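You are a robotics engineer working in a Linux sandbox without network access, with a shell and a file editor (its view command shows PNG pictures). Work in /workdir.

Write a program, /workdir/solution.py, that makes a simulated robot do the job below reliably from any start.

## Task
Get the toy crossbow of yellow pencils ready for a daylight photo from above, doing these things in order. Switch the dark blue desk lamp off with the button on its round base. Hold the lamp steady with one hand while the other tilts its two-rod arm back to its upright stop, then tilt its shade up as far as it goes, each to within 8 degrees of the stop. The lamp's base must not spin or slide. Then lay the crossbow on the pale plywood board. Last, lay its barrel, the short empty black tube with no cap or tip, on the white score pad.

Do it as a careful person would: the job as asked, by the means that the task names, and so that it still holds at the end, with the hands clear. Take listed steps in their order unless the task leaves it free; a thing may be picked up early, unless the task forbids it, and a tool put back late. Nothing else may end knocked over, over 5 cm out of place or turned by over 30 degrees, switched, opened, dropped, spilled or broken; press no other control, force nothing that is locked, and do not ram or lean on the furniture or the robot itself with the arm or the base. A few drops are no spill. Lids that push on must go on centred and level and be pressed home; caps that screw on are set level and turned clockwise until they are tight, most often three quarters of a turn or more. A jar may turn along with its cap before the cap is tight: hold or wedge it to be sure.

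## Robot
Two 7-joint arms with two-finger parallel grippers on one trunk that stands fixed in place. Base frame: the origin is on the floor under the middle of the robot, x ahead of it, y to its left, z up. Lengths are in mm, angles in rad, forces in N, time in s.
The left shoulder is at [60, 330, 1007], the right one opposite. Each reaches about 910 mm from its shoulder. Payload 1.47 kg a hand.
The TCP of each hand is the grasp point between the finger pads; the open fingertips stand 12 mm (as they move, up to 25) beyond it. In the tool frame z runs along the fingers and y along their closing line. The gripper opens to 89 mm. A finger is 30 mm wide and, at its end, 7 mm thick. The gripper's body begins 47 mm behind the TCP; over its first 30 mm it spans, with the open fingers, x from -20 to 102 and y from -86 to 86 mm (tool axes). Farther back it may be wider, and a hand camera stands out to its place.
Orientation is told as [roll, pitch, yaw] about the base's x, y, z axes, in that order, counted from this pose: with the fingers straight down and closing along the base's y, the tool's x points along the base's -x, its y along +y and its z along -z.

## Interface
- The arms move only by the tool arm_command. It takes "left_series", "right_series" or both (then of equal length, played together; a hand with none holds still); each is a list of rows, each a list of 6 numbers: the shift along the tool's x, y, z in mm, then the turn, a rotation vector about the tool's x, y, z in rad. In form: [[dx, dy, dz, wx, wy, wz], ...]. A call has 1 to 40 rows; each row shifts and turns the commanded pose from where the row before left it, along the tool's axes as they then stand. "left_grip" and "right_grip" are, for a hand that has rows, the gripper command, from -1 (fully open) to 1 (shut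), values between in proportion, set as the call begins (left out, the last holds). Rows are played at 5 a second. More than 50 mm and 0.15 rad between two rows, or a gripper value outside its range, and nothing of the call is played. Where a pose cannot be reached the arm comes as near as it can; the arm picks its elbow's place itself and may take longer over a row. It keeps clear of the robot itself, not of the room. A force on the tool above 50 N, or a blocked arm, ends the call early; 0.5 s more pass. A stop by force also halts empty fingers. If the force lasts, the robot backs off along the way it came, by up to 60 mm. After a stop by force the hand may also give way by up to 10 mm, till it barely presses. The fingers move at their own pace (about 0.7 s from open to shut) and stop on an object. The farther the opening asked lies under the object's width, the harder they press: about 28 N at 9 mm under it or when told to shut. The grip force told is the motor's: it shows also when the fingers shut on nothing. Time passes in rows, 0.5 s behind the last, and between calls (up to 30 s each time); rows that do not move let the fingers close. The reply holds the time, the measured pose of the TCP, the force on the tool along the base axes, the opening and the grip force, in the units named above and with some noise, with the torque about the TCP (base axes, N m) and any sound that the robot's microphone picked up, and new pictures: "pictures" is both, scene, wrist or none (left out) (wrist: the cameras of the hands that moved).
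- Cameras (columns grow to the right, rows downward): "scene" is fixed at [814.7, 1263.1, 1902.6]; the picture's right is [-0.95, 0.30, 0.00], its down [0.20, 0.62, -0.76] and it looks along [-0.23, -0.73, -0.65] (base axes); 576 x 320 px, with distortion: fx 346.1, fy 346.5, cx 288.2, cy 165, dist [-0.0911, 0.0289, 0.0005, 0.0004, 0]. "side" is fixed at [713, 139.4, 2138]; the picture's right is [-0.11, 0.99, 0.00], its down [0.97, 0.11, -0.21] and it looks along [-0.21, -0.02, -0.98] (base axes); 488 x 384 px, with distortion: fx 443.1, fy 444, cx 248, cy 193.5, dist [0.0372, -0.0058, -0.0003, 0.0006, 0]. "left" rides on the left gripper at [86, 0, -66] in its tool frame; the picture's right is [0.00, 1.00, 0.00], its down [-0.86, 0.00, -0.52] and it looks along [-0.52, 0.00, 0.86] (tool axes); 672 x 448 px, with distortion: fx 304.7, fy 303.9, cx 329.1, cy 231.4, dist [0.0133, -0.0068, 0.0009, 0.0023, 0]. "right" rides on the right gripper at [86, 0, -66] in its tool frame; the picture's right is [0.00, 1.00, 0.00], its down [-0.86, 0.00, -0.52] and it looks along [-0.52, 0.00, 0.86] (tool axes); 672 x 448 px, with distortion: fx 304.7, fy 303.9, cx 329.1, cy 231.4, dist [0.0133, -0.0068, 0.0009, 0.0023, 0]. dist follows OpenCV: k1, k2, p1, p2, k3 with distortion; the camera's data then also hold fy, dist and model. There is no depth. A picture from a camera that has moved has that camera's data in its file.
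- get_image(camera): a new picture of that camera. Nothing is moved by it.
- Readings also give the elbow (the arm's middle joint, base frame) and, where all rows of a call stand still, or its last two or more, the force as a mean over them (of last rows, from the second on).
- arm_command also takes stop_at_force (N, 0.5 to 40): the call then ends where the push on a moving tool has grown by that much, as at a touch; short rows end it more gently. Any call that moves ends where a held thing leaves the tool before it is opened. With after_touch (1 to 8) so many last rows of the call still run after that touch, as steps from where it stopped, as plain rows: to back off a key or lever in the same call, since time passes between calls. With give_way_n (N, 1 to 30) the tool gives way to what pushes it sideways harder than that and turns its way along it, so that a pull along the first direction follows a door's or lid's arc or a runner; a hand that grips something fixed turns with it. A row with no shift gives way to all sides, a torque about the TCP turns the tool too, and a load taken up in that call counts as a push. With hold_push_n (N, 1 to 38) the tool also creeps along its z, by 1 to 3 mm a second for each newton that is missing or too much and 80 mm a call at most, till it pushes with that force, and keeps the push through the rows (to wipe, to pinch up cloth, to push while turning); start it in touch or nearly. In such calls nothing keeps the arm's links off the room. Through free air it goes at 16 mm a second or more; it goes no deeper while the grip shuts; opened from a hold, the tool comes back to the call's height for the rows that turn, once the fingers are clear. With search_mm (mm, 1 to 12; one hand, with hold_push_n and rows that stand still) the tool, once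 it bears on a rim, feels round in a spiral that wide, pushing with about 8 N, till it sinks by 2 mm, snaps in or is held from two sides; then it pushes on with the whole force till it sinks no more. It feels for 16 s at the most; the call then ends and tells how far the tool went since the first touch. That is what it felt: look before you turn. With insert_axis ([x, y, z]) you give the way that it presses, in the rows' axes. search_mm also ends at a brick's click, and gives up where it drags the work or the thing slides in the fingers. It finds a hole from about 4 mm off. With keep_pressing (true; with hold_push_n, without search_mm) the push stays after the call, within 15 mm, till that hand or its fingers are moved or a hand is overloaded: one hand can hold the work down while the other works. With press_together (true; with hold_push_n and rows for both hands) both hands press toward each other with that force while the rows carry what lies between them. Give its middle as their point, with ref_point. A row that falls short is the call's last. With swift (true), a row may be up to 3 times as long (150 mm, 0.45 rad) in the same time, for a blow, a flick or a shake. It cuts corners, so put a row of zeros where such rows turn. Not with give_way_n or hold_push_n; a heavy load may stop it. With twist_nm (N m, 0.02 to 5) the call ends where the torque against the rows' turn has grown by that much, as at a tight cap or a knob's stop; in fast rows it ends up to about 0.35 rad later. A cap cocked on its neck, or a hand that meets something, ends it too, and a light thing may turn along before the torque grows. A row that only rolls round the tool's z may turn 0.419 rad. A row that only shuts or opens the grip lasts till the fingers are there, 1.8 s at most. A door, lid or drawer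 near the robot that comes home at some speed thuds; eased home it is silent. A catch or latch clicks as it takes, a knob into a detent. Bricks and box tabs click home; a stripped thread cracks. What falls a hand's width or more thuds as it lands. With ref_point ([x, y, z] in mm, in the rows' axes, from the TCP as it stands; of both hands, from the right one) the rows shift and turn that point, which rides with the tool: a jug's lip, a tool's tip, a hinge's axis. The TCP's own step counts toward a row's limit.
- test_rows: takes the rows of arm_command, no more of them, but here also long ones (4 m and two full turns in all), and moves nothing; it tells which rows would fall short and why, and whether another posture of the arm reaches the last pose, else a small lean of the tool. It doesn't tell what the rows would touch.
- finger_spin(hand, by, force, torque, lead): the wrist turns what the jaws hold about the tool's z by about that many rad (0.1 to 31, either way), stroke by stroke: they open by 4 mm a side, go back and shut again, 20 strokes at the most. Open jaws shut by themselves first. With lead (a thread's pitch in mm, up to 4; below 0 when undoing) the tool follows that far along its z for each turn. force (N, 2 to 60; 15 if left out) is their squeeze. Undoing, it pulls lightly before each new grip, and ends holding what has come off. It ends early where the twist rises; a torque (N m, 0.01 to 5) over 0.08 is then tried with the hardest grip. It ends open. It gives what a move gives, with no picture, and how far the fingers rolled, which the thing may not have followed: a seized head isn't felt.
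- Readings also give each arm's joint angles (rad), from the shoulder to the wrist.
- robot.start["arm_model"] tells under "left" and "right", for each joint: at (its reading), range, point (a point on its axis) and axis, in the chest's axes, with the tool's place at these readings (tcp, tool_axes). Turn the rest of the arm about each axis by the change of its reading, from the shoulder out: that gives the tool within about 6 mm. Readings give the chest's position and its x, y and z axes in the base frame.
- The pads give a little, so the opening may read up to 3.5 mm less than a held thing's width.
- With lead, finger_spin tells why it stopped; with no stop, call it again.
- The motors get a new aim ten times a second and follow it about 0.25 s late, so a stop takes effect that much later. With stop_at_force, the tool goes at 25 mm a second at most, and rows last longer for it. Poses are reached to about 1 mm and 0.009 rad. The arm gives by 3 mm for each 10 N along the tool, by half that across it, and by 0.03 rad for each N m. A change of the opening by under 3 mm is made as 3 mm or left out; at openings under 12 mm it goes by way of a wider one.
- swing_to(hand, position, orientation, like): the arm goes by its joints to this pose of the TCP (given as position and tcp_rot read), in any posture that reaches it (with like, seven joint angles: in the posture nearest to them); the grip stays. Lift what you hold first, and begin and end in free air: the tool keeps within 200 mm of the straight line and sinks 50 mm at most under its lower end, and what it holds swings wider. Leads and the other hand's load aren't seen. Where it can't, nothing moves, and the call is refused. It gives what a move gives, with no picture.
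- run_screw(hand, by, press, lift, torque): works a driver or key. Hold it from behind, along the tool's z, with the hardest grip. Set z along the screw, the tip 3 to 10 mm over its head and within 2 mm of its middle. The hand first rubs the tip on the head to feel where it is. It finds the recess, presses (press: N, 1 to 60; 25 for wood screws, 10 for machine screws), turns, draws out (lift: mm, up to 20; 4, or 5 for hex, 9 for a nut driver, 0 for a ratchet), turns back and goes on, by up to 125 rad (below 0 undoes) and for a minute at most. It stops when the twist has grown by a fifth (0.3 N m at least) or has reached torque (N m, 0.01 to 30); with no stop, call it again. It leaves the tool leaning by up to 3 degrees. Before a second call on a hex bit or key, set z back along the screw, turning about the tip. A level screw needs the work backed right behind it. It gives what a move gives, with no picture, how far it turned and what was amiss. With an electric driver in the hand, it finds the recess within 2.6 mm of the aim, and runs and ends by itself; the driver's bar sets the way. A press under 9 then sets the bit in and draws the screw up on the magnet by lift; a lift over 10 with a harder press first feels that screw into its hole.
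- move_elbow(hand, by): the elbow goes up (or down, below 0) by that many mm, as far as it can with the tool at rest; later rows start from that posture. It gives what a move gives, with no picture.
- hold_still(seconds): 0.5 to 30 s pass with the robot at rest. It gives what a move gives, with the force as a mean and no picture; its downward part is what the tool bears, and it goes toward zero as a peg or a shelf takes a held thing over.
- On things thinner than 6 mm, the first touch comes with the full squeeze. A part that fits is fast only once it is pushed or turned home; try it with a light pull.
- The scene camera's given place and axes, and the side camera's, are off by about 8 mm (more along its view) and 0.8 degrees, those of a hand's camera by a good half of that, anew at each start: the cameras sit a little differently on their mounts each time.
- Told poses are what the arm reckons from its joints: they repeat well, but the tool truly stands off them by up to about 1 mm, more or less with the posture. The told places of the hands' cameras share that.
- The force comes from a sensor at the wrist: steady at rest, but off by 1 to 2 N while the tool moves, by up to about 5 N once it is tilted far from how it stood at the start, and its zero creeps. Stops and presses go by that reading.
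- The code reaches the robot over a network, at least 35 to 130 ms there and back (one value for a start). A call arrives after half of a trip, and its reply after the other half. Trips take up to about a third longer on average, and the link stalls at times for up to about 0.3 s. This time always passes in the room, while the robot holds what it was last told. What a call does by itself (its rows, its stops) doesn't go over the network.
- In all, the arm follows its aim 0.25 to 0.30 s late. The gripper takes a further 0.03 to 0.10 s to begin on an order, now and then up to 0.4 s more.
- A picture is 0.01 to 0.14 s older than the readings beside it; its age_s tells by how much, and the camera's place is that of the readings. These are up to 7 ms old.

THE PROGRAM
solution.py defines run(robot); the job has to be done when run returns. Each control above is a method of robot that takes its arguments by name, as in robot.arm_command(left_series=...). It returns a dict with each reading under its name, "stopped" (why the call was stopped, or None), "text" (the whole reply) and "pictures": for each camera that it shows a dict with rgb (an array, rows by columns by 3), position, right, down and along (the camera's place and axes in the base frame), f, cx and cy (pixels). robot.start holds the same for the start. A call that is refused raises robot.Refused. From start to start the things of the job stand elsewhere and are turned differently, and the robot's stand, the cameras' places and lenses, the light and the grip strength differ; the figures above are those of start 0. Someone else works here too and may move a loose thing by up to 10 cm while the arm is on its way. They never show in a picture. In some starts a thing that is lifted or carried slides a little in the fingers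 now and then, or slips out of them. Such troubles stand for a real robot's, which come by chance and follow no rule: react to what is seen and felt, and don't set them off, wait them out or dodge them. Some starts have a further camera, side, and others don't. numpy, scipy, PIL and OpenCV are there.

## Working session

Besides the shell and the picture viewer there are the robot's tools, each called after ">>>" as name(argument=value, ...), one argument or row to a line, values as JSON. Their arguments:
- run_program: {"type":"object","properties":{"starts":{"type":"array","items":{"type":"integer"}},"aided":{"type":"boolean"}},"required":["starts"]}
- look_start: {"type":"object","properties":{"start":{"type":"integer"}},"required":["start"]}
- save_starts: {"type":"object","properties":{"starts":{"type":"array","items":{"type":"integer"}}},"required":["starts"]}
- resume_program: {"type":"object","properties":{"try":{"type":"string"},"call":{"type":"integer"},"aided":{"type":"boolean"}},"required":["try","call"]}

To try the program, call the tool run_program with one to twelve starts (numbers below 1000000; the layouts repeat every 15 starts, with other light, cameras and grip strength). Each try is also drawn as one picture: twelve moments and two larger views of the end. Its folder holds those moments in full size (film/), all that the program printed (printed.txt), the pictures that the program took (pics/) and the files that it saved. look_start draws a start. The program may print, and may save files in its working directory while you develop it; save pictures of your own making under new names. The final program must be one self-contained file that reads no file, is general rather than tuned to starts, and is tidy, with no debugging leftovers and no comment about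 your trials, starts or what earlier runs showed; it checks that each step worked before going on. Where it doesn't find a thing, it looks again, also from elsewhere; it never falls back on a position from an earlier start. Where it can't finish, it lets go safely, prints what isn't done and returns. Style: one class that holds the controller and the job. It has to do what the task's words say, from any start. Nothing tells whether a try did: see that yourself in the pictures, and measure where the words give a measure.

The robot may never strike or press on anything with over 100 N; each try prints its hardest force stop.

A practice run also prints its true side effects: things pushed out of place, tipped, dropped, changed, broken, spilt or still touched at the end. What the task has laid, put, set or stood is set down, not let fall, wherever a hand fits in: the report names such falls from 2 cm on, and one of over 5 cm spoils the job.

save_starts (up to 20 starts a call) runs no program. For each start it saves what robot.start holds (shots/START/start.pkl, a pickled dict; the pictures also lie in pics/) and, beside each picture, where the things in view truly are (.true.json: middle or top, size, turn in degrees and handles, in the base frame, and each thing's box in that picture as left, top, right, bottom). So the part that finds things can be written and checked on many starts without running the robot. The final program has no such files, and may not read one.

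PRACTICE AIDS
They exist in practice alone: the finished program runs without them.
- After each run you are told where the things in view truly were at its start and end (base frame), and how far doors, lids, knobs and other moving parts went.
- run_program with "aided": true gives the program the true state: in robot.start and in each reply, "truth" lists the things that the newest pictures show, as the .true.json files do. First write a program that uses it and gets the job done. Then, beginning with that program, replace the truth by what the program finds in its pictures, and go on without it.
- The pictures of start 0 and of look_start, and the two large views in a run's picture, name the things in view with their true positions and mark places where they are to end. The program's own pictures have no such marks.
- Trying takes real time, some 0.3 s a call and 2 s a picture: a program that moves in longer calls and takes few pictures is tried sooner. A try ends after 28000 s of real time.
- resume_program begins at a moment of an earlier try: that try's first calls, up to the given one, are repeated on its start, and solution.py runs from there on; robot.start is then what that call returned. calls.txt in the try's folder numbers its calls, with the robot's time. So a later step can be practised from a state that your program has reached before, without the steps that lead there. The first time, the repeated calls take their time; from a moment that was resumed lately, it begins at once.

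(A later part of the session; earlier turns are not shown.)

```bash
cd /workdir && cat src/55_locate.py src/60_lay.py src/70_job.py src/90_run.py; cat dev/t9.py
```

```text
    def bodies(self, item):
        """Corners of the boxes round a thing where it was seen, each a little too large."""
        return [item.place + np.array(list(product((first - 4, last + 4), (-half - 4, half + 4), (0, top))))
                @ self.turn(UP * item.yaw).T for first, last, half, top in item.thing.boxes]

    def lies_over(self, point, plate):
        along, across, _ = np.abs((point - plate.place) @ self.turn(UP * plate.yaw))
        return along < plate.thing.boxes[0][1] and across < plate.thing.boxes[0][2]

    def level(self, spot):
        """Height of the known plate under a spot, if there is one."""
        return max([0] + [item.thing.height for item in self.known.values()
                          if item.thing in PLATES and self.lies_over(spot, item)])

    def sight(self, thing, view, near, reach):
        """Finds a thing in a view, allowing for the known things that it lies on or under."""
        if thing in PLATES:
            covers = [body for item in self.known.values() if item.thing not in PLATES for body in self.bodies(item)]
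            return self.find(thing, view, near, reach, covers=covers)
        item = self.find(thing, view, near, reach, self.level(near))
        if self.level(item.place) != self.level(near):
            item = self.find(thing, view, item.place, 20, self.level(item.place))
        return item

    def look_over(self, spot, distance, uppers=range(0, 360, 45)):
        """Looks down at a spot with the nearer hand, or else the other; the idle one keeps out of the way."""
        for hand in self.by_nearness(spot[1]):
            self.park(self.other(hand))
            views = self.look_down(hand, spot, distance, uppers)
            if views:
                return views
        return []

    def leads(self, thing):
        """Spots where a thing may lie, the likeliest first; as they run out, the hands look round for more."""
        def glimpses(views):
            items = [self.sight(thing, view, view.position, 550) for view in views]
            items = [item for item in items if item.match > 0.4 and item.seen > 0.45]
            return [item.place for item in sorted(items, key=lambda item: -item.match * item.seen)]

        last = self.known.pop(thing.name, None)
        yield from [last.place] if last else glimpses(self.overviews)
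        middle = last.place[1] if last else self.lamp.y
        for uppers in ((90, 270), (0, 180), (45, 225)):
            for y in sorted(range(-600, 601, 300), key=lambda y: abs(y - middle)):
                yield from glimpses(self.look_over((450, y), 430, uppers))

    def locate(self, thing):
        """Where a thing lies now, by a close look that shows its outline; the barrel must show both bare ends."""
        needed, refuted = 0.95 if thing is BARREL else 0.6, []
        for spot in self.leads(thing):
            if sum(np.linalg.norm(spot - other) < 40 for other in refuted) > 1:
                continue
            refuted.append(spot)
            for distance in (270, 320):
                items = [self.sight(thing, view, spot, 150) for view in self.look_over(spot, distance)]
                if not items or items[0].match < 0.4 or items[0].seen < 0.3:
                    break
                if items[0].match > 0.55 and items[0].seen > needed:
                    self.known[thing.name] = items[0]
                    return items[0]
                spot = items[0].place
        raise Unfinished(f"the {thing.name} was not found")

    # ------------------------------------------------------------------ loose things: plans

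    @staticmethod
    def least_turn(angle):
        """The smallest turn that has the same effect on something that may lie either way round."""
        return (angle + np.pi / 2) % np.pi - np.pi / 2

    def at_height(self, spot, height):
        return np.array([spot[0], spot[1], self.desk + height])

    def grip_pose(self, spot, yaw, lean, roll=0):
        """Tool pose with the fingertips astride a spot, level with it; a lean raises the camera's side."""
        tool = Rotation.from_euler("ZXY", [yaw, roll * DEG, lean * DEG]).as_matrix() @ FINGERS_DOWN
        middle = tool[:, 2] * self.tip_length(30)
        return spot - middle + UP * (middle - self.leading_edge(tool, -UP, 30))[2], tool

    def carry_ways(self, spot, yaw, lean, goal):
        """The two ways, with their turns, that carry a bar low over the desk and lay it along the goal."""
        short = self.least_turn(goal.yaw - yaw)
        for turn in (short, short - np.copysign(np.pi, short)):
            way = [self.grip_pose(self.at_height(spot + share * (goal.place - spot), CARRY_HEIGHT), yaw + share * turn, lean)
                   for share in np.linspace(0, 1, 5)]
            yield way + [self.grip_pose(self.at_height(goal.place, height), yaw + turn, lean) for height in (0, 100)], turn

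    def plan_move(self, item, goal):
        """The hand and grip that can best take a thing and lay it at the goal, or None."""
        ways, grips, costs = [], [], []
        for flip, lean, roll in product((0, np.pi), (0, 12, 24, 36), (0, -10, 10, -20, 20)):
            place, tool = self.grip_pose(item.place, item.yaw + flip, lean, roll)
            for way, turn in self.carry_ways(item.place, item.yaw + flip, lean, goal):
                ways.append([(place - 95 * tool[:, 2], tool), (place, tool)] + way)
                grips.append(SimpleNamespace(flip=flip, lean=lean, roll=roll))
                costs.append(lean / 20 + abs(roll) / 4 + abs(turn) / 5)
        plans = [self.choose(hand, ways, item.thing.width + GRIP_PLAY, costs=costs, seeds=6) for hand in HANDS]
        plan = min(filter(None, plans), key=lambda plan: plan.cost, default=None)
        if plan:
            plan.grip = grips[plan.index]
        return plan

    # ------------------------------------------------------------------ loose things: moving

    def lower(self, hand, drop, force):
        """Lowers the tool until it bears on something; where that comes well before drop, it tries a little harder."""
        expected = self.aim[hand][0][2] - drop
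        for push in (force, force + 2, force + 4):
            self.touch(hand, UP * (expected - 16 - self.aim[hand][0][2]), push)
            if self.pose(hand)[0][2] < expected + 4 or not (self.held is None or self.holds()):
                break

    def holds(self):
        """Whether the thing is still between the fingers; notes where it is, or where it left them."""
        hand, thing = self.held.hand, self.held.thing
        place, tool = self.pose(hand)
        self.known[thing.name] = SimpleNamespace(thing=thing, place=place + self.tip_length(30) * tool[:, 2] - UP * thing.rise,
                                                 yaw=np.arctan2(-tool[0, 1], tool[1, 1]) - self.held.grip.flip)
        return thing.width - 5 < self.opening(hand) < thing.width + 5

    def pick_up(self, plan, item):
        """Looks once more from just above, feels for what the thing lies on, grips and lifts it."""
        hand, thing, grip = plan.hand, item.thing, plan.grip
        self.park(self.other(hand))
        self.set_opening(hand, thing.width + GRIP_PLAY)
        if not self.go_to(plan):
            return False
        close = self.sight(thing, self.look(hand), item.place, 20)
        turned = self.least_turn(close.yaw - item.yaw)
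        if close.match < 0.45 or close.seen < 0.5 or abs(turned) > 15 * DEG:
            return False
        place, tool = self.grip_pose(close.place, item.yaw + turned + grip.flip, grip.lean, grip.roll)
        if not self.glide(hand, [(place + UP * 28, tool)], step=15, rest=1):
            self.lower(hand, 28, 2.5)
            self.shift(hand, UP * thing.rise, step=3)
            self.set_opening(hand, 0.0)
        self.held = SimpleNamespace(hand=hand, thing=thing, grip=grip)
        if not self.holds():
            return False
        self.shift(hand, UP * (self.desk + CARRY_HEIGHT - close.place[2]), step=8, rest=1)
        return self.holds()

    def carry(self, goal):
        """Brings the held thing over a goal, and tells whether it arrived."""
        hand, grip, item = self.held.hand, self.held.grip, self.known[self.held.thing.name]
        ways, turns = zip(*self.carry_ways(item.place, item.yaw + grip.flip, grip.lean, goal))
        plan = self.choose(hand, ways, item.thing.width + GRIP_PLAY, costs=np.abs(turns), gap=5.0, posture=self.joints(hand))
        arrived = plan is not None and not self.glide(hand, plan.way[1:5], step=20, rest=1)
        return self.holds() and arrived

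    def carry_to_plate(self, plate):
        """Brings the held thing over a plate, following the plate if it no longer lies where it was seen."""
        for _ in range(4):
            if not self.carry(plate):
                return False
            view = self.look(self.held.hand)
            there = self.sight(plate.thing, view, plate.place, 4)
            if there.match > 0.6 and there.seen > 0.25 and abs(self.least_turn(there.yaw - plate.yaw)) < 10 * DEG:
                return True
            plate = self.sight(plate.thing, view, plate.place, 130)
            if plate.match < 0.5 or plate.seen < 0.2:
                return False
            self.known[plate.thing.name] = plate
        return False

    def put_down(self):
        """Sets what is held on whatever lies beneath, opens the fingers and lifts them clear."""
        if self.held is None:
            return
        hand, thing = self.held.hand, self.held.thing
        if self.holds():
            place = self.known[thing.name].place
            self.lower(hand, place[2] - self.desk - self.level(place), 4.0)
            self.holds()
        self.held = None
        self.set_opening(hand, thing.width + GRIP_PLAY)
        self.shift(hand, UP * 25, step=8)
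        self.shift(hand, UP * 70)

    def move(self, item, plate):
        """One try at taking a thing to a plate. Where no hand reaches both, it goes half way, for the other hand."""
        plan = self.plan_move(item, plate)
        halfway = SimpleNamespace(place=(item.place + plate.place) / 2, yaw=item.yaw)
        relay = plan is None and self.lamp_distance(halfway.place, self.lamp) > 100 and self.plan_move(item, halfway)
        if not (plan or relay):
            raise Unfinished(f"no hand can take the {item.thing.name} to the {plate.thing.name}")
        if self.pick_up(plan or relay, item):
            arrived = self.carry(halfway) if relay else self.carry_to_plate(plate)
            if not arrived and self.holds():
                self.carry(item)
        self.put_down()

    def lay(self, thing, support):
        """Works until pictures show a thing lying on the middle of its support. Tells whether it had to be moved."""
        for tries in range(9):
            plate, item = self.locate(support), self.locate(thing)
            ends = [item.place + side * self.heading(item.yaw) for side in (-50, 50)]
            if np.linalg.norm((item.place - plate.place)[:2]) < 22 and all(self.lies_over(end, plate) for end in ends):
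                return tries > 0
            if tries < 8:
                self.move(item, plate)
        raise Unfinished(f"the {thing.name} does not lie on the {support.name}")

    # ------------------------------------------------------------------ the job

    def check_layout(self):
        """Looks at both things again, until a round finds them both in place."""
        for _ in range(3):
            if not (self.lay(CROSSBOW, BOARD) | self.lay(BARREL, PAD)):
                return

    def work(self):
        steps = [("find the lamp", self.survey),
                 ("switch the lamp off", self.switch_off),
                 ("tilt the lamp's arm and shade", self.tilt_lamp),
                 ("lay the crossbow on the board", partial(self.lay, CROSSBOW, BOARD)),
                 ("lay the barrel on the score pad", partial(self.lay, BARREL, PAD)),
                 ("check that both still lie in place", self.check_layout)]
        try:
            while steps:
                steps[0][1]()
                steps.pop(0)
            print("Done: the lamp is off and tilted back, and the crossbow and its barrel are laid out.")
        except (Unfinished, self.robot.Refused) as trouble:
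            print(f"Stopped: {trouble}. Not done: {'; '.join(name for name, _ in steps)}.")
            self.put_down()
            self.release_lamp()
        for hand in HANDS:
            self.park(hand)


def run(robot):
    CrossbowPhoto(robot).work()
from t8 import *
def mk(k=3,lo=.12,hi=.5,b0=.02,b1=.07,blur=1.0,size=27,rel=0.0,bright=(0.3,0.6),seam=100):
    def like(t):
        light,blue,red=np.moveaxis(t,-1,0)
        layers=np.dstack([k*blue-light,light,red,])
        ground=cv2.medianBlur(np.clip(layers*50+128,0,255).astype(np.uint8),size)/np.float32(50)-2.56
        black,l,r=np.moveaxis(layers-ground,-1,0)
        gb=(ground[...,0]+ground[...,1])/k
        b=cv2.GaussianBlur(np.ascontiguousarray(blue),(0,0),blur)-rel*np.clip(gb,-0.02,0.02)
        col=np.maximum(R(np.abs(r),.1,.2),R(blue,.35,.5))
        own=R(black,lo,hi)*R(b,b0,b1)*(1-col)
        seams=cv2.dilate(cv2.morphologyEx(own,cv2.MORPH_OPEN,np.ones((seam,1)),borderValue=0),np.ones((3,3)))
        return np.maximum(own-.7*seams,0),np.max([own-seams,col,R(l,*bright)],0)
    return like
if __name__=='__main__':
  for kw in [dict(),dict(b0=0,b1=.06),dict(b0=.03,b1=.08),dict(k=5),dict(k=5,lo=.2,hi=.6),dict(k=8,lo=.3,hi=.8),dict(rel=1),dict(k=5,lo=.2,hi=.6,rel=1),dict(k=5,lo=.15,hi=.45,rel=1),dict(blur=.5),dict(bright=(.5,.8)),dict(size=19),dict(size=41)]:
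    print(kw,end=' '); evaluate(mk(**kw))
  for kw in [dict(steps=(3,5,8)),dict(steps=(2,3.5,5.5)),dict(inner=4.5),dict(wmin=.3)]:
    print(kw,end=' '); evaluate(mk(k=5,lo=.2,hi=.6),**kw)
```

```bash
cd /workdir && cat src/10_motion.py src/20_sight.py
```

```text
    # ------------------------------------------------------------------ geometry

    @staticmethod
    def unit(vector):
        vector = np.asarray(vector, float)
        return vector / np.linalg.norm(vector, axis=-1, keepdims=True)

    @staticmethod
    def heading(angle):
        return np.array([np.cos(angle), np.sin(angle), 0.0])

    @staticmethod
    def turn(vector):
        return Rotation.from_rotvec(vector).as_matrix()

    def axes(self, z, x_near):
        """Tool axes with the fingers along z and the camera's side as near as can be to x_near."""
        z = self.unit(z)
        x = self.unit(x_near - z * np.dot(x_near, z))
        return np.column_stack([x, np.cross(z, x), z])

    @staticmethod
    def tip_length(opening):
        """How far the fingertips stand beyond the TCP; the fingers swing on 55 mm links."""
        return np.sqrt(55.0 ** 2 - (opening / 2 - 9) ** 2) - 30

    @staticmethod
    def other(hand):
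        return HANDS[1 - HANDS.index(hand)]

    # ------------------------------------------------------------------ readings

    def pose(self, hand):
        turned = Rotation.from_euler("xyz", self.state[f"{hand}_tcp_rot"]).as_matrix()
        return np.array(self.state[f"{hand}_position"], float), turned @ FINGERS_DOWN

    def joints(self, hand):
        return np.array(self.state[f"{hand}_joint angles"], float)

    def force(self, hand):
        return np.array(self.state[f"{hand}_contact_force"], float)

    def opening(self, hand):
        return float(self.state[f"{hand}_gripper_width"])

    def shoulder(self, hand):
        return self.chains[hand].points[0]

    # ------------------------------------------------------------------ kinematics

    def read_chain(self, hand):
        """The arm's joint axes and tool, restated for all joint angles at zero."""
        model = self.state["arm_model"][hand]
        origin, chest = np.array(self.state["chest position"]), np.array(self.state["chest axes"])
        told = SimpleNamespace(points=origin + np.array(model["point"]) @ chest,
                               axes=self.unit(np.array(model["axis"]) @ chest))
        turns, shifts = (part[0] for part in self.link_frames(told, -np.array([model["at"]])))
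        tool = Rotation.from_matrix((np.array(model["tool_axes"]) @ chest).T).as_matrix()
        return SimpleNamespace(points=np.einsum("jab,jb->ja", turns[:7], told.points) + shifts[:7],
                               axes=np.einsum("jab,jb->ja", turns[:7], told.axes),
                               tcp=turns[7] @ (origin + np.array(model["tcp"]) @ chest) + shifts[7],
                               tool=turns[7] @ tool, limits=np.array(model["range"]))

    def link_frames(self, chain, q):
        turns, shifts = [np.tile(np.eye(3), (len(q), 1, 1))], [np.zeros((len(q), 3))]
        for point, axis, angle in zip(chain.points, chain.axes, q.T):
            pivot = turns[-1] @ point + shifts[-1]
            turns.append(turns[-1] @ self.turn(angle[:, None] * axis))
            shifts.append(pivot - turns[-1] @ point)
        return np.stack(turns, 1), np.stack(shifts, 1)

    def forward(self, hand, q):
        """TCP, tool axes and Jacobian (lengths in units of 300 mm) for each row of joint angles."""
        chain = self.chains[hand]
        turns, shifts = self.link_frames(chain, q)
        tcp = turns[:, 7] @ chain.tcp + shifts[:, 7]
        points = np.einsum("njab,jb->nja", turns[:, :7], chain.points) + shifts[:, :7]
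        axes = np.einsum("njab,jb->nja", turns[:, :7], chain.axes)
        jacobian = np.concatenate([np.cross(axes, tcp[:, None] - points) / 300, axes], 2).transpose(0, 2, 1)
        return tcp, turns[:, 7] @ chain.tool, jacobian

    def inverse(self, hand, places, tools, q, rounds):
        """Moves each row of joint angles the shortest way to its pose, and tells which arrive."""
        q, busy = q.copy(), np.arange(len(q))
        for _ in range(rounds):
            tcp, tool, jacobian = self.forward(hand, q[busy])
            twist = Rotation.from_matrix(tools[busy] @ tool.transpose(0, 2, 1)).as_rotvec()
            error = np.concatenate([(places[busy] - tcp) / 300, twist], 1)
            far = np.abs(error).max(1) > 5e-4
            busy, error, jacobian = busy[far], error[far], jacobian[far]
            if not len(busy):
                break
            back = jacobian.transpose(0, 2, 1)
            step = (back @ np.linalg.solve(jacobian @ back + 1e-3 * np.eye(6), error[..., None]))[..., 0]
            q[busy] += step / np.maximum(1, np.abs(step).max(1, keepdims=True) / 0.35)
        return q, ~np.isin(np.arange(len(q)), busy)

    # ------------------------------------------------------------------ clearance

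    def balls(self, hand, q, opening):
        """Centres and radii of balls that cover the arm; the last four cover the fingers."""
        chain, tip, half = self.chains[hand], self.tip_length(opening), opening / 2
        pairs = [(18, -120, 42), (24, -85, 36), (26, -62, 26), (half + 27, tip - 72, 22),
                 (half + 10, tip - 42, 19), (half + 4, tip - 15, 17)]
        gripper = np.array([(-48, 0, -100, 28), (94, 0, -78, 24), (58, 0, -102, 16)]
                           + [(0, side * y, z, r) for y, z, r in pairs for side in (-1, 1)])
        links = np.r_[ARM_BALLS[:, 0], [7] * len(gripper)].astype(int)
        centres = np.vstack([chain.points[0] + ARM_BALLS[:, 1:4], chain.tcp + gripper[:, :3] @ chain.tool.T])
        turns, shifts = self.link_frames(chain, q)
        return (np.einsum("nkab,kb->nka", turns[:, links], centres) + shifts[:, links],
                np.r_[ARM_BALLS[:, 4], gripper[:, 3]])

    def lamp_frames(self, lamp):
        """Origin and axes of the lamp's base, arm and head; the last two have z along the rods and the neck."""
        base = np.array([lamp.x, lamp.y, self.desk]), self.turn(UP * lamp.yaw)
        arm = base[0] + base[1] @ ARM_PIVOT, base[1] @ self.turn([0, lamp.lean, 0])
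        head = arm[0] + arm[1][:, 2] * ARM_LENGTH, arm[1] @ self.turn([0, lamp.bend, 0])
        return base, arm, head

    def lamp_rods(self, lamp):
        """Ends and radius of the lamp's post, hinges, rods and neck."""
        base, arm, head = self.lamp_frames(lamp)
        parts = [(base, (ARM_PIVOT[0], 0, BASE_TOP), ARM_PIVOT, 10), (arm, (0, -22, 0), (0, 22, 0), 15),
                 (arm, (0, -ROD_OFFSET, 0), (0, -ROD_OFFSET, ARM_LENGTH), 4.5),
                 (arm, (0, ROD_OFFSET, 0), (0, ROD_OFFSET, ARM_LENGTH), 4.5),
                 (head, (0, -24, 0), (0, 24, 0), 10), (head, (0, 0, 0), (0, 0, 75), 7)]
        return [(origin + axes @ a, origin + axes @ b, radius) for (origin, axes), a, b, radius in parts]

    def lamp_distance(self, points, lamp):
        base, _, head = self.lamp_frames(lamp)
        gaps = []
        for a, b, radius in self.lamp_rods(lamp):
            share = np.clip((points - a) @ (b - a) / np.dot(b - a, b - a), 0, 1)
            gaps.append(np.linalg.norm(points - a - share[..., None] * (b - a), axis=-1) - radius)
        for middle, normal, radius, half in ((base[0], UP, BASE_RADIUS, BASE_TOP),
                                             (head[0] + head[1] @ (4, 0, SHADE_REACH), head[1][:, 0], SHADE_RADIUS, 19)):
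            along = (points - middle) @ normal
            across = np.linalg.norm(points - middle - along[..., None] * normal, axis=-1)
            gaps.append(np.hypot(np.maximum(across - radius, 0), np.maximum(np.abs(along) - half, 0)))
        return np.min(gaps, 0) - self.lamp_doubt

    def clearance(self, hand, q, opening, lamp=None, floor=0.0, working=False):
        """Least gap to the desk (raised by floor), the lamp and the robot; working fingers are left out."""
        centres, radii = self.balls(hand, q, opening)
        room = centres[:, 2:, 2] - self.desk - floor
        if lamp or self.lamp:
            room = np.minimum(room, self.lamp_distance(centres[:, 2:], lamp or self.lamp))
        room = (room - radii[2:])[:, :-4 if working else None]
        other = self.other(hand)
        beside, beside_radii = self.balls(other, self.joints(other)[None], self.opening(other))
        fixed = np.vstack([np.column_stack([beside[0], beside_radii]), MAST_BALLS])
        robot = np.linalg.norm(centres[:, 5:, None] - fixed[:, :3], axis=-1) - radii[5:, None] - fixed[:, 3]
        own = np.linalg.norm(centres[:, 12:, None] - centres[:, None, :8], axis=-1) - radii[12:, None] - radii[:8]
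        return np.min([room.min(1), robot.min((1, 2)), own.min((1, 2)) + 20], 0)

    def joint_margin(self, hand, q):
        """Least turn left in any joint; the wrist is also kept from folding the camera onto the forearm."""
        low, high = self.chains[hand].limits.T
        return np.minimum(np.minimum(q - low, high - q).min(1), q[:, 5] + 1.0)

    # ------------------------------------------------------------------ planning

    def choose(self, hand, ways, opening, lamps=None, costs=None, gap=12.0, posture=None, seeds=10):
        """Picks the way (a list of tool poses) and the posture that the arm can follow best, or None.

        lamps gives the lamp's shape at each pose, where it changes. With a posture, all ways begin from it.
        """
        places = np.array([[place for place, _ in way] for way in ways])
        tools = np.array([[tool for _, tool in way] for way in ways])
        index = np.repeat(np.arange(len(ways)), seeds if posture is None else 1)
        if posture is None:
            q = [0, 0.2, 0, 1.7, 0, 1.2, 0] + self.random.uniform(-1, 1, (len(index), 7)) * [.6, .4, .7, .4, 1.8, .6, 2.6]
            offset = places[index, 0] - 200 * tools[index, 0, :, 2] - self.shoulder(hand)
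            q[:, 0] += np.arctan2(offset[:, 1], offset[:, 0]) * np.sign(self.chains[hand].axes[0, 2])
        else:
            q = np.tile(posture, (len(index), 1))
        first, least, agility = q, np.full(len(q), np.inf), np.full(len(q), np.inf)
        for step in range(places.shape[1]):
            q, fine = self.inverse(hand, places[index, step], tools[index, step], q, 25 if step else 40)
            if step == 0:
                if posture is None:
                    q = (q + np.pi) % (2 * np.pi) - np.pi
                first = q
            least = np.minimum(least, self.clearance(hand, q, opening, lamps and lamps[step], working=step > 0))
            agility = np.minimum(agility, np.linalg.svd(self.forward(hand, q)[2], compute_uv=False)[:, -1])
            fine &= (least > gap) & (self.joint_margin(hand, q) > 0.12) & (agility > 0.05)
            index, q, first, least, agility = index[fine], q[fine], first[fine], least[fine], agility[fine]
            if not len(index):
                return None
        cost = (0.5 * np.abs(first[:, 2]) + 0.08 * np.abs(first - self.joints(hand)).max(1) + 0.06 / agility
                - np.minimum(least, 60) / 60 + (0 if costs is None else np.array(costs)[index]))
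        best = np.argmin(cost)
        return SimpleNamespace(hand=hand, index=index[best], way=ways[index[best]], posture=first[best],
                               cost=cost[best], gap=least[best], agility=agility[best])

    def route(self, hand, goal):
        """Postures between which straight joint moves stay clear of everything, or None."""
        start, opening = self.joints(hand), self.opening(hand)
        ends = np.array([start, goal])
        lowest = self.balls(hand, ends, opening)
        floor = np.clip((lowest[0][:, 2:, 2] - lowest[1][2:]).min() - self.desk - 35, 0, 70)
        gaps = np.minimum(self.clearance(hand, ends, opening, floor=floor) - 3, 30)
        farthest = max(self.forward(hand, ends)[0][:, 0].max() + 40, 520)

        def free(a, b):
            q = np.linspace(a, b, int(np.abs(b - a).max() / 0.04) + 2)
            needed = np.full(len(q), 30.0)
            for end, gap in zip(ends, gaps):
                needed = np.minimum(needed, gap + 40 * np.maximum(np.abs(q - end).max(1) - 0.1, 0))
            return np.all(self.clearance(hand, q, opening, floor=floor) > needed)

        trees = [[start]], [[goal]]
        if free(start, goal):
            return [goal]
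        for attempt in range(1500):
            spread = np.array([1, 1, 0.6, 1, 0.8, 0.8, 0.5]) * min(0.3 + attempt / 300, 1.0)
            via = start + (goal - start) * self.random.uniform() + self.random.normal(size=7) * spread
            if (self.joint_margin(hand, via[None])[0] < 0.1 or self.forward(hand, via[None])[0][0, 0] > farthest
                    or self.clearance(hand, via[None], opening, floor=125)[0] < 35):
                continue
            links = []
            for tree in trees:
                nearest = min(tree, key=lambda path: np.linalg.norm(path[-1] - via))
                links.append(next((path for path in (tree[0], nearest) if free(path[-1], via)), None))
                if links[-1]:
                    tree.append(links[-1] + [via])
            if all(links):
                return links[0][1:] + [via] + links[1][::-1]
        return None

    # ------------------------------------------------------------------ moving

    def call(self, hand, control, /, **arguments):
        """Runs one control. Where it ends early or finds its own way, the aim becomes the measured pose."""
        self.state = getattr(self.robot, control)(**arguments)
        if self.state["stopped"] or control == "swing_to":
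            self.aim[hand] = self.pose(hand)
        return self.state["stopped"]

    def swing(self, hand, goal):
        """Goes through free air to a posture, in legs short enough to keep to the planned route."""
        route = self.route(hand, goal)
        for posture in route or []:
            share = 0.0
            while share < 1.0:
                share = self.swing_leg(hand, posture)
                if not share:
                    return False
        return route is not None

    def swing_leg(self, hand, posture):
        """Swings as far toward a posture as one move may, and returns that share of the way."""
        start = self.joints(hand)
        for share in (1.0, 0.7, 0.5, 0.35, 0.2, 0.1):
            q = np.linspace(start, start + (posture - start) * share, 13)
            tcp, tool, _ = self.forward(hand, q)
            bulge = np.linalg.norm(tcp - np.linspace(tcp[0], tcp[-1], len(q)), axis=1).max()
            if bulge > 110 or tcp[:, 2].min() < min(tcp[0, 2], tcp[-1, 2]) - 25:
                continue
            turned = Rotation.from_matrix(tool[-1] @ FINGERS_DOWN.T).as_euler("xyz")
            try:
                stopped = self.call(hand, "swing_to", hand=hand, position=tcp[-1].tolist(),
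                                    orientation=turned.tolist(), like=q[-1].tolist())
            except self.robot.Refused:
                continue
            return 0.0 if stopped else share
        return 0.0

    def glide(self, hand, poses, step=30.0, opening=None, rest=0, **options):
        """Plays straight moves through the poses, then rest still rows. Returns why it stopped early, if it did."""
        place, tool = self.aim[hand]
        rows = []
        for next_place, next_tool in poses:
            twist = Rotation.from_matrix(tool.T @ next_tool).as_rotvec()
            count = int(max(np.linalg.norm(next_place - place) / step, np.linalg.norm(twist) / min(step / 250, 0.12))) + 1
            for _ in range(count):
                rows.append([*(tool.T @ (next_place - place) / count), *(twist / count)])
                tool = tool @ self.turn(twist / count)
            place = next_place
        rows = np.array(rows + [[0.0] * 6] * rest).tolist()
        if opening is not None:
            options[f"{hand}_grip"] = float(np.clip(1 - 2 * opening / FULL_OPENING, -1, 1))
        self.aim[hand] = place, tool
        for first in range(0, len(rows), 40):
            if self.call(hand, "arm_command", **{f"{hand}_series": rows[first:first + 40]}, **options):
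                break
        return self.state["stopped"]

    def shift(self, hand, by, **options):
        place, tool = self.aim[hand]
        return self.glide(hand, [(place + by, tool)], **options)

    def set_opening(self, hand, opening):
        return self.glide(hand, [], opening=opening, rest=3)


    def touch(self, hand, by, force=2.5):
        """Moves slowly until the tool meets something, and tells whether it did."""
        return bool(self.shift(hand, by, step=3, stop_at_force=force))

    def go_to(self, plan):
        """Swings to the first pose of a plan, if there is one, and tells whether the hand got there."""
        return plan is not None and self.swing(plan.hand, plan.posture) and not self.glide(plan.hand, plan.way[:1])

    def park(self, hand):
        return np.abs(self.joints(hand) - PARKED).max() < 0.1 or self.swing(hand, PARKED)

    # ------------------------------------------------------------------ pictures

    def read_view(self, camera, picture):
        """A picture with its camera's data, the pixels that the robot leaves free, and its tones."""
        view = SimpleNamespace(
            camera=camera, rgb=np.array(picture["rgb"], np.uint8), position=np.array(picture["position"], float),
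            axes=Rotation.from_matrix(np.column_stack([picture[key] for key in ("right", "down", "along")])).as_matrix(),
            lens=np.array([[picture["f"], 0, picture["cx"]], [0, picture.get("fy", picture["f"]), picture["cy"]], [0, 0, 1]]),
            dist=np.array(picture.get("dist", np.zeros(5)), float), trust=1.0 if camera in HANDS else 0.5)
        view.free = ~self.robot_shadow(view)
        view.tones = self.tones(view)
        return view

    def look(self, camera):
        if camera not in HANDS:
            return self.read_view(camera, self.robot.get_image(camera=camera)["pictures"][camera])
        self.glide(camera, [], rest=1, pictures="wrist")
        return self.read_view(camera, self.state["pictures"][camera])

    def view_pose(self, target, azimuth, elevation, distance, upper):
        """Tool pose that shows the target above the fingers, with the direction upper toward the picture's top."""
        toward = -np.cos(elevation) * self.heading(azimuth) - np.sin(elevation) * UP
        tool = self.axes(toward, upper) @ self.turn([0, 23 * DEG, 0])
        return target - distance * toward - tool @ CAMERA_PLACE, tool

    def look_from(self, hand, poses, costs):
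        """A list with the view from the best of these poses, empty if the hand gets to none."""
        plan = self.choose(hand, [[pose] for pose in poses], FULL_OPENING, costs=costs, gap=35.0, seeds=4)
        if plan is None or not self.swing(hand, plan.posture):
            return []
        if self.opening(hand) < FULL_OPENING - 5:
            self.set_opening(hand, FULL_OPENING)
        return [self.look(hand)]

    def look_down(self, hand, spot, distance, uppers=range(0, 360, 45)):
        """Looks at a spot of the desk from as steeply above as can be."""
        target, poses, costs = np.array([*spot[:2], self.desk]), [], []
        back = self.shoulder(hand) - target
        for (elevation, swerve), upper in product([(90, 0), *product((75, 60, 45), (-60, 0, 60))], uppers):
            poses.append(self.view_pose(target, np.arctan2(back[1], back[0]) + swerve * DEG, elevation * DEG, distance,
                                        self.heading(upper * DEG)))
            costs.append((90 - elevation) / 25)
        return self.look_from(hand, poses, costs)

    def eye(self, view):
        """Place and axes of a view's camera, corrected for how it sits on its mount."""
        mount = self.mount.get(view.camera, np.zeros(6))
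        return view.position + view.axes @ mount[:3], view.axes @ self.turn(mount[3:])

    def project(self, view, points):
        """Pixels of points; those behind the camera or far to its side land outside the picture."""
        origin, axes = self.eye(view)
        x, y, depth = np.moveaxis((points - origin) @ axes, -1, 0)
        depth = np.maximum(depth, np.hypot(x, y) / 1.9 + 1e-6)
        x, y = x / depth, y / depth
        k1, k2, p1, p2, k3 = view.dist
        r2 = x * x + y * y
        gain = 1 + r2 * (k1 + r2 * (k2 + r2 * k3))
        bent = np.stack([x * gain + 2 * p1 * x * y + p2 * (r2 + 2 * x * x),
                         y * gain + 2 * p2 * x * y + p1 * (r2 + 2 * y * y)], -1)
        return bent * np.diag(view.lens)[:2] + view.lens[:2, 2]

    @staticmethod
    def rays(view, pixels):
        flat = cv2.undistortPoints(np.array(pixels, float).reshape(-1, 1, 2), view.lens, view.dist).reshape(-1, 2)
        return np.column_stack([flat, np.ones(len(flat))])

    def land(self, view, rays, height):
        """Where a view's rays meet the level plane that lies so high above the desk."""
        origin, axes = self.eye(view)
        ways = rays @ axes.T
        return origin + ways * ((self.desk + height - origin[2]) / np.minimum(ways[:, 2], -0.02))[:, None]

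    @staticmethod
    def on_desk(points):
        return np.all((points[:, :2] > WORK_AREA[0] + 60) & (points[:, :2] < WORK_AREA[1]), 1)

    def shadow(self, view, bodies):
        """Pixels covered by convex bodies, each given by points on it."""
        covered = np.zeros(view.rgb.shape[:2], np.uint8)
        origin, axes = self.eye(view)
        for points in bodies:
            points = points[(points - origin) @ axes[:, 2] > 5]
            if len(points) > 2:
                cv2.fillConvexPoly(covered, cv2.convexHull(np.round(self.project(view, points)).astype(np.int32)), 1)
        return covered > 0

    def robot_shadow(self, view):
        corners = self.unit([corner for corner in product((-1, 0, 1), repeat=3) if any(corner)])
        bodies = [ball[:3] + corners * ball[3] for ball in MAST_BALLS]
        for hand in HANDS:
            centres, radii = self.balls(hand, self.joints(hand)[None], self.opening(hand))
            shown = 10 if hand == view.camera else len(radii)
            bodies += [centre + corners * (radius + 8) for centre, radius in zip(centres[0], radii[:shown])]
        if view.camera in HANDS:
            place, tool = self.pose(view.camera)
            half, tip = self.opening(view.camera) / 2, self.tip_length(self.opening(view.camera))
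            for side, piece in product((-1, 1), FINGER_PIECES):
                bodies.append(place + np.array([(x * wide, side * (half + y), tip + z)
                                                for wide, y, z in piece for x in (-1, 1)]) @ tool.T)
        return self.shadow(view, bodies)

    def tones(self, view):
        """Lightness, blueness and redness of each pixel against the desk, as logarithms of ratios."""
        level = np.log(cv2.GaussianBlur(view.rgb.astype(np.float32), (0, 0), 0.6) + 12)
        red, green, blue = np.moveaxis(level, -1, 0)
        tones = np.dstack([(red + 2 * green + blue) / 4, blue - (red + green) / 2, red - green])
        rows, columns = (index * 8 for index in np.nonzero(view.free[::8, ::8]))
        on_desk = self.on_desk(self.land(view, self.rays(view, np.column_stack([columns, rows])), 0))
        samples = tones[rows, columns][on_desk if on_desk.sum() > 100 else slice(None)]
        plain = samples[np.abs(samples[:, 1]) < 0.25]
        return tones - np.median(plain if len(plain) > 50 else samples, 0)

    def sample(self, view, image, points, free=None):
        """An image's values at the places of points (rows by columns by 3), and which of them are seen."""
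        pixels = self.project(view, points).astype(np.float32)
        seen = cv2.remap((view.free if free is None else free).astype(np.uint8), pixels, None, cv2.INTER_NEAREST) > 0
        return cv2.remap(image, pixels, None, cv2.INTER_LINEAR, borderMode=cv2.BORDER_REPLICATE), seen

    def grid(self, low, high, cell, height):
        """Points of a level map; x grows with its rows and y with its columns."""
        x, y = np.meshgrid(np.arange(low[0], high[0], cell), np.arange(low[1], high[1], cell), indexing="ij")
        return np.dstack([x, y, np.full(x.shape, self.desk + height)])
```

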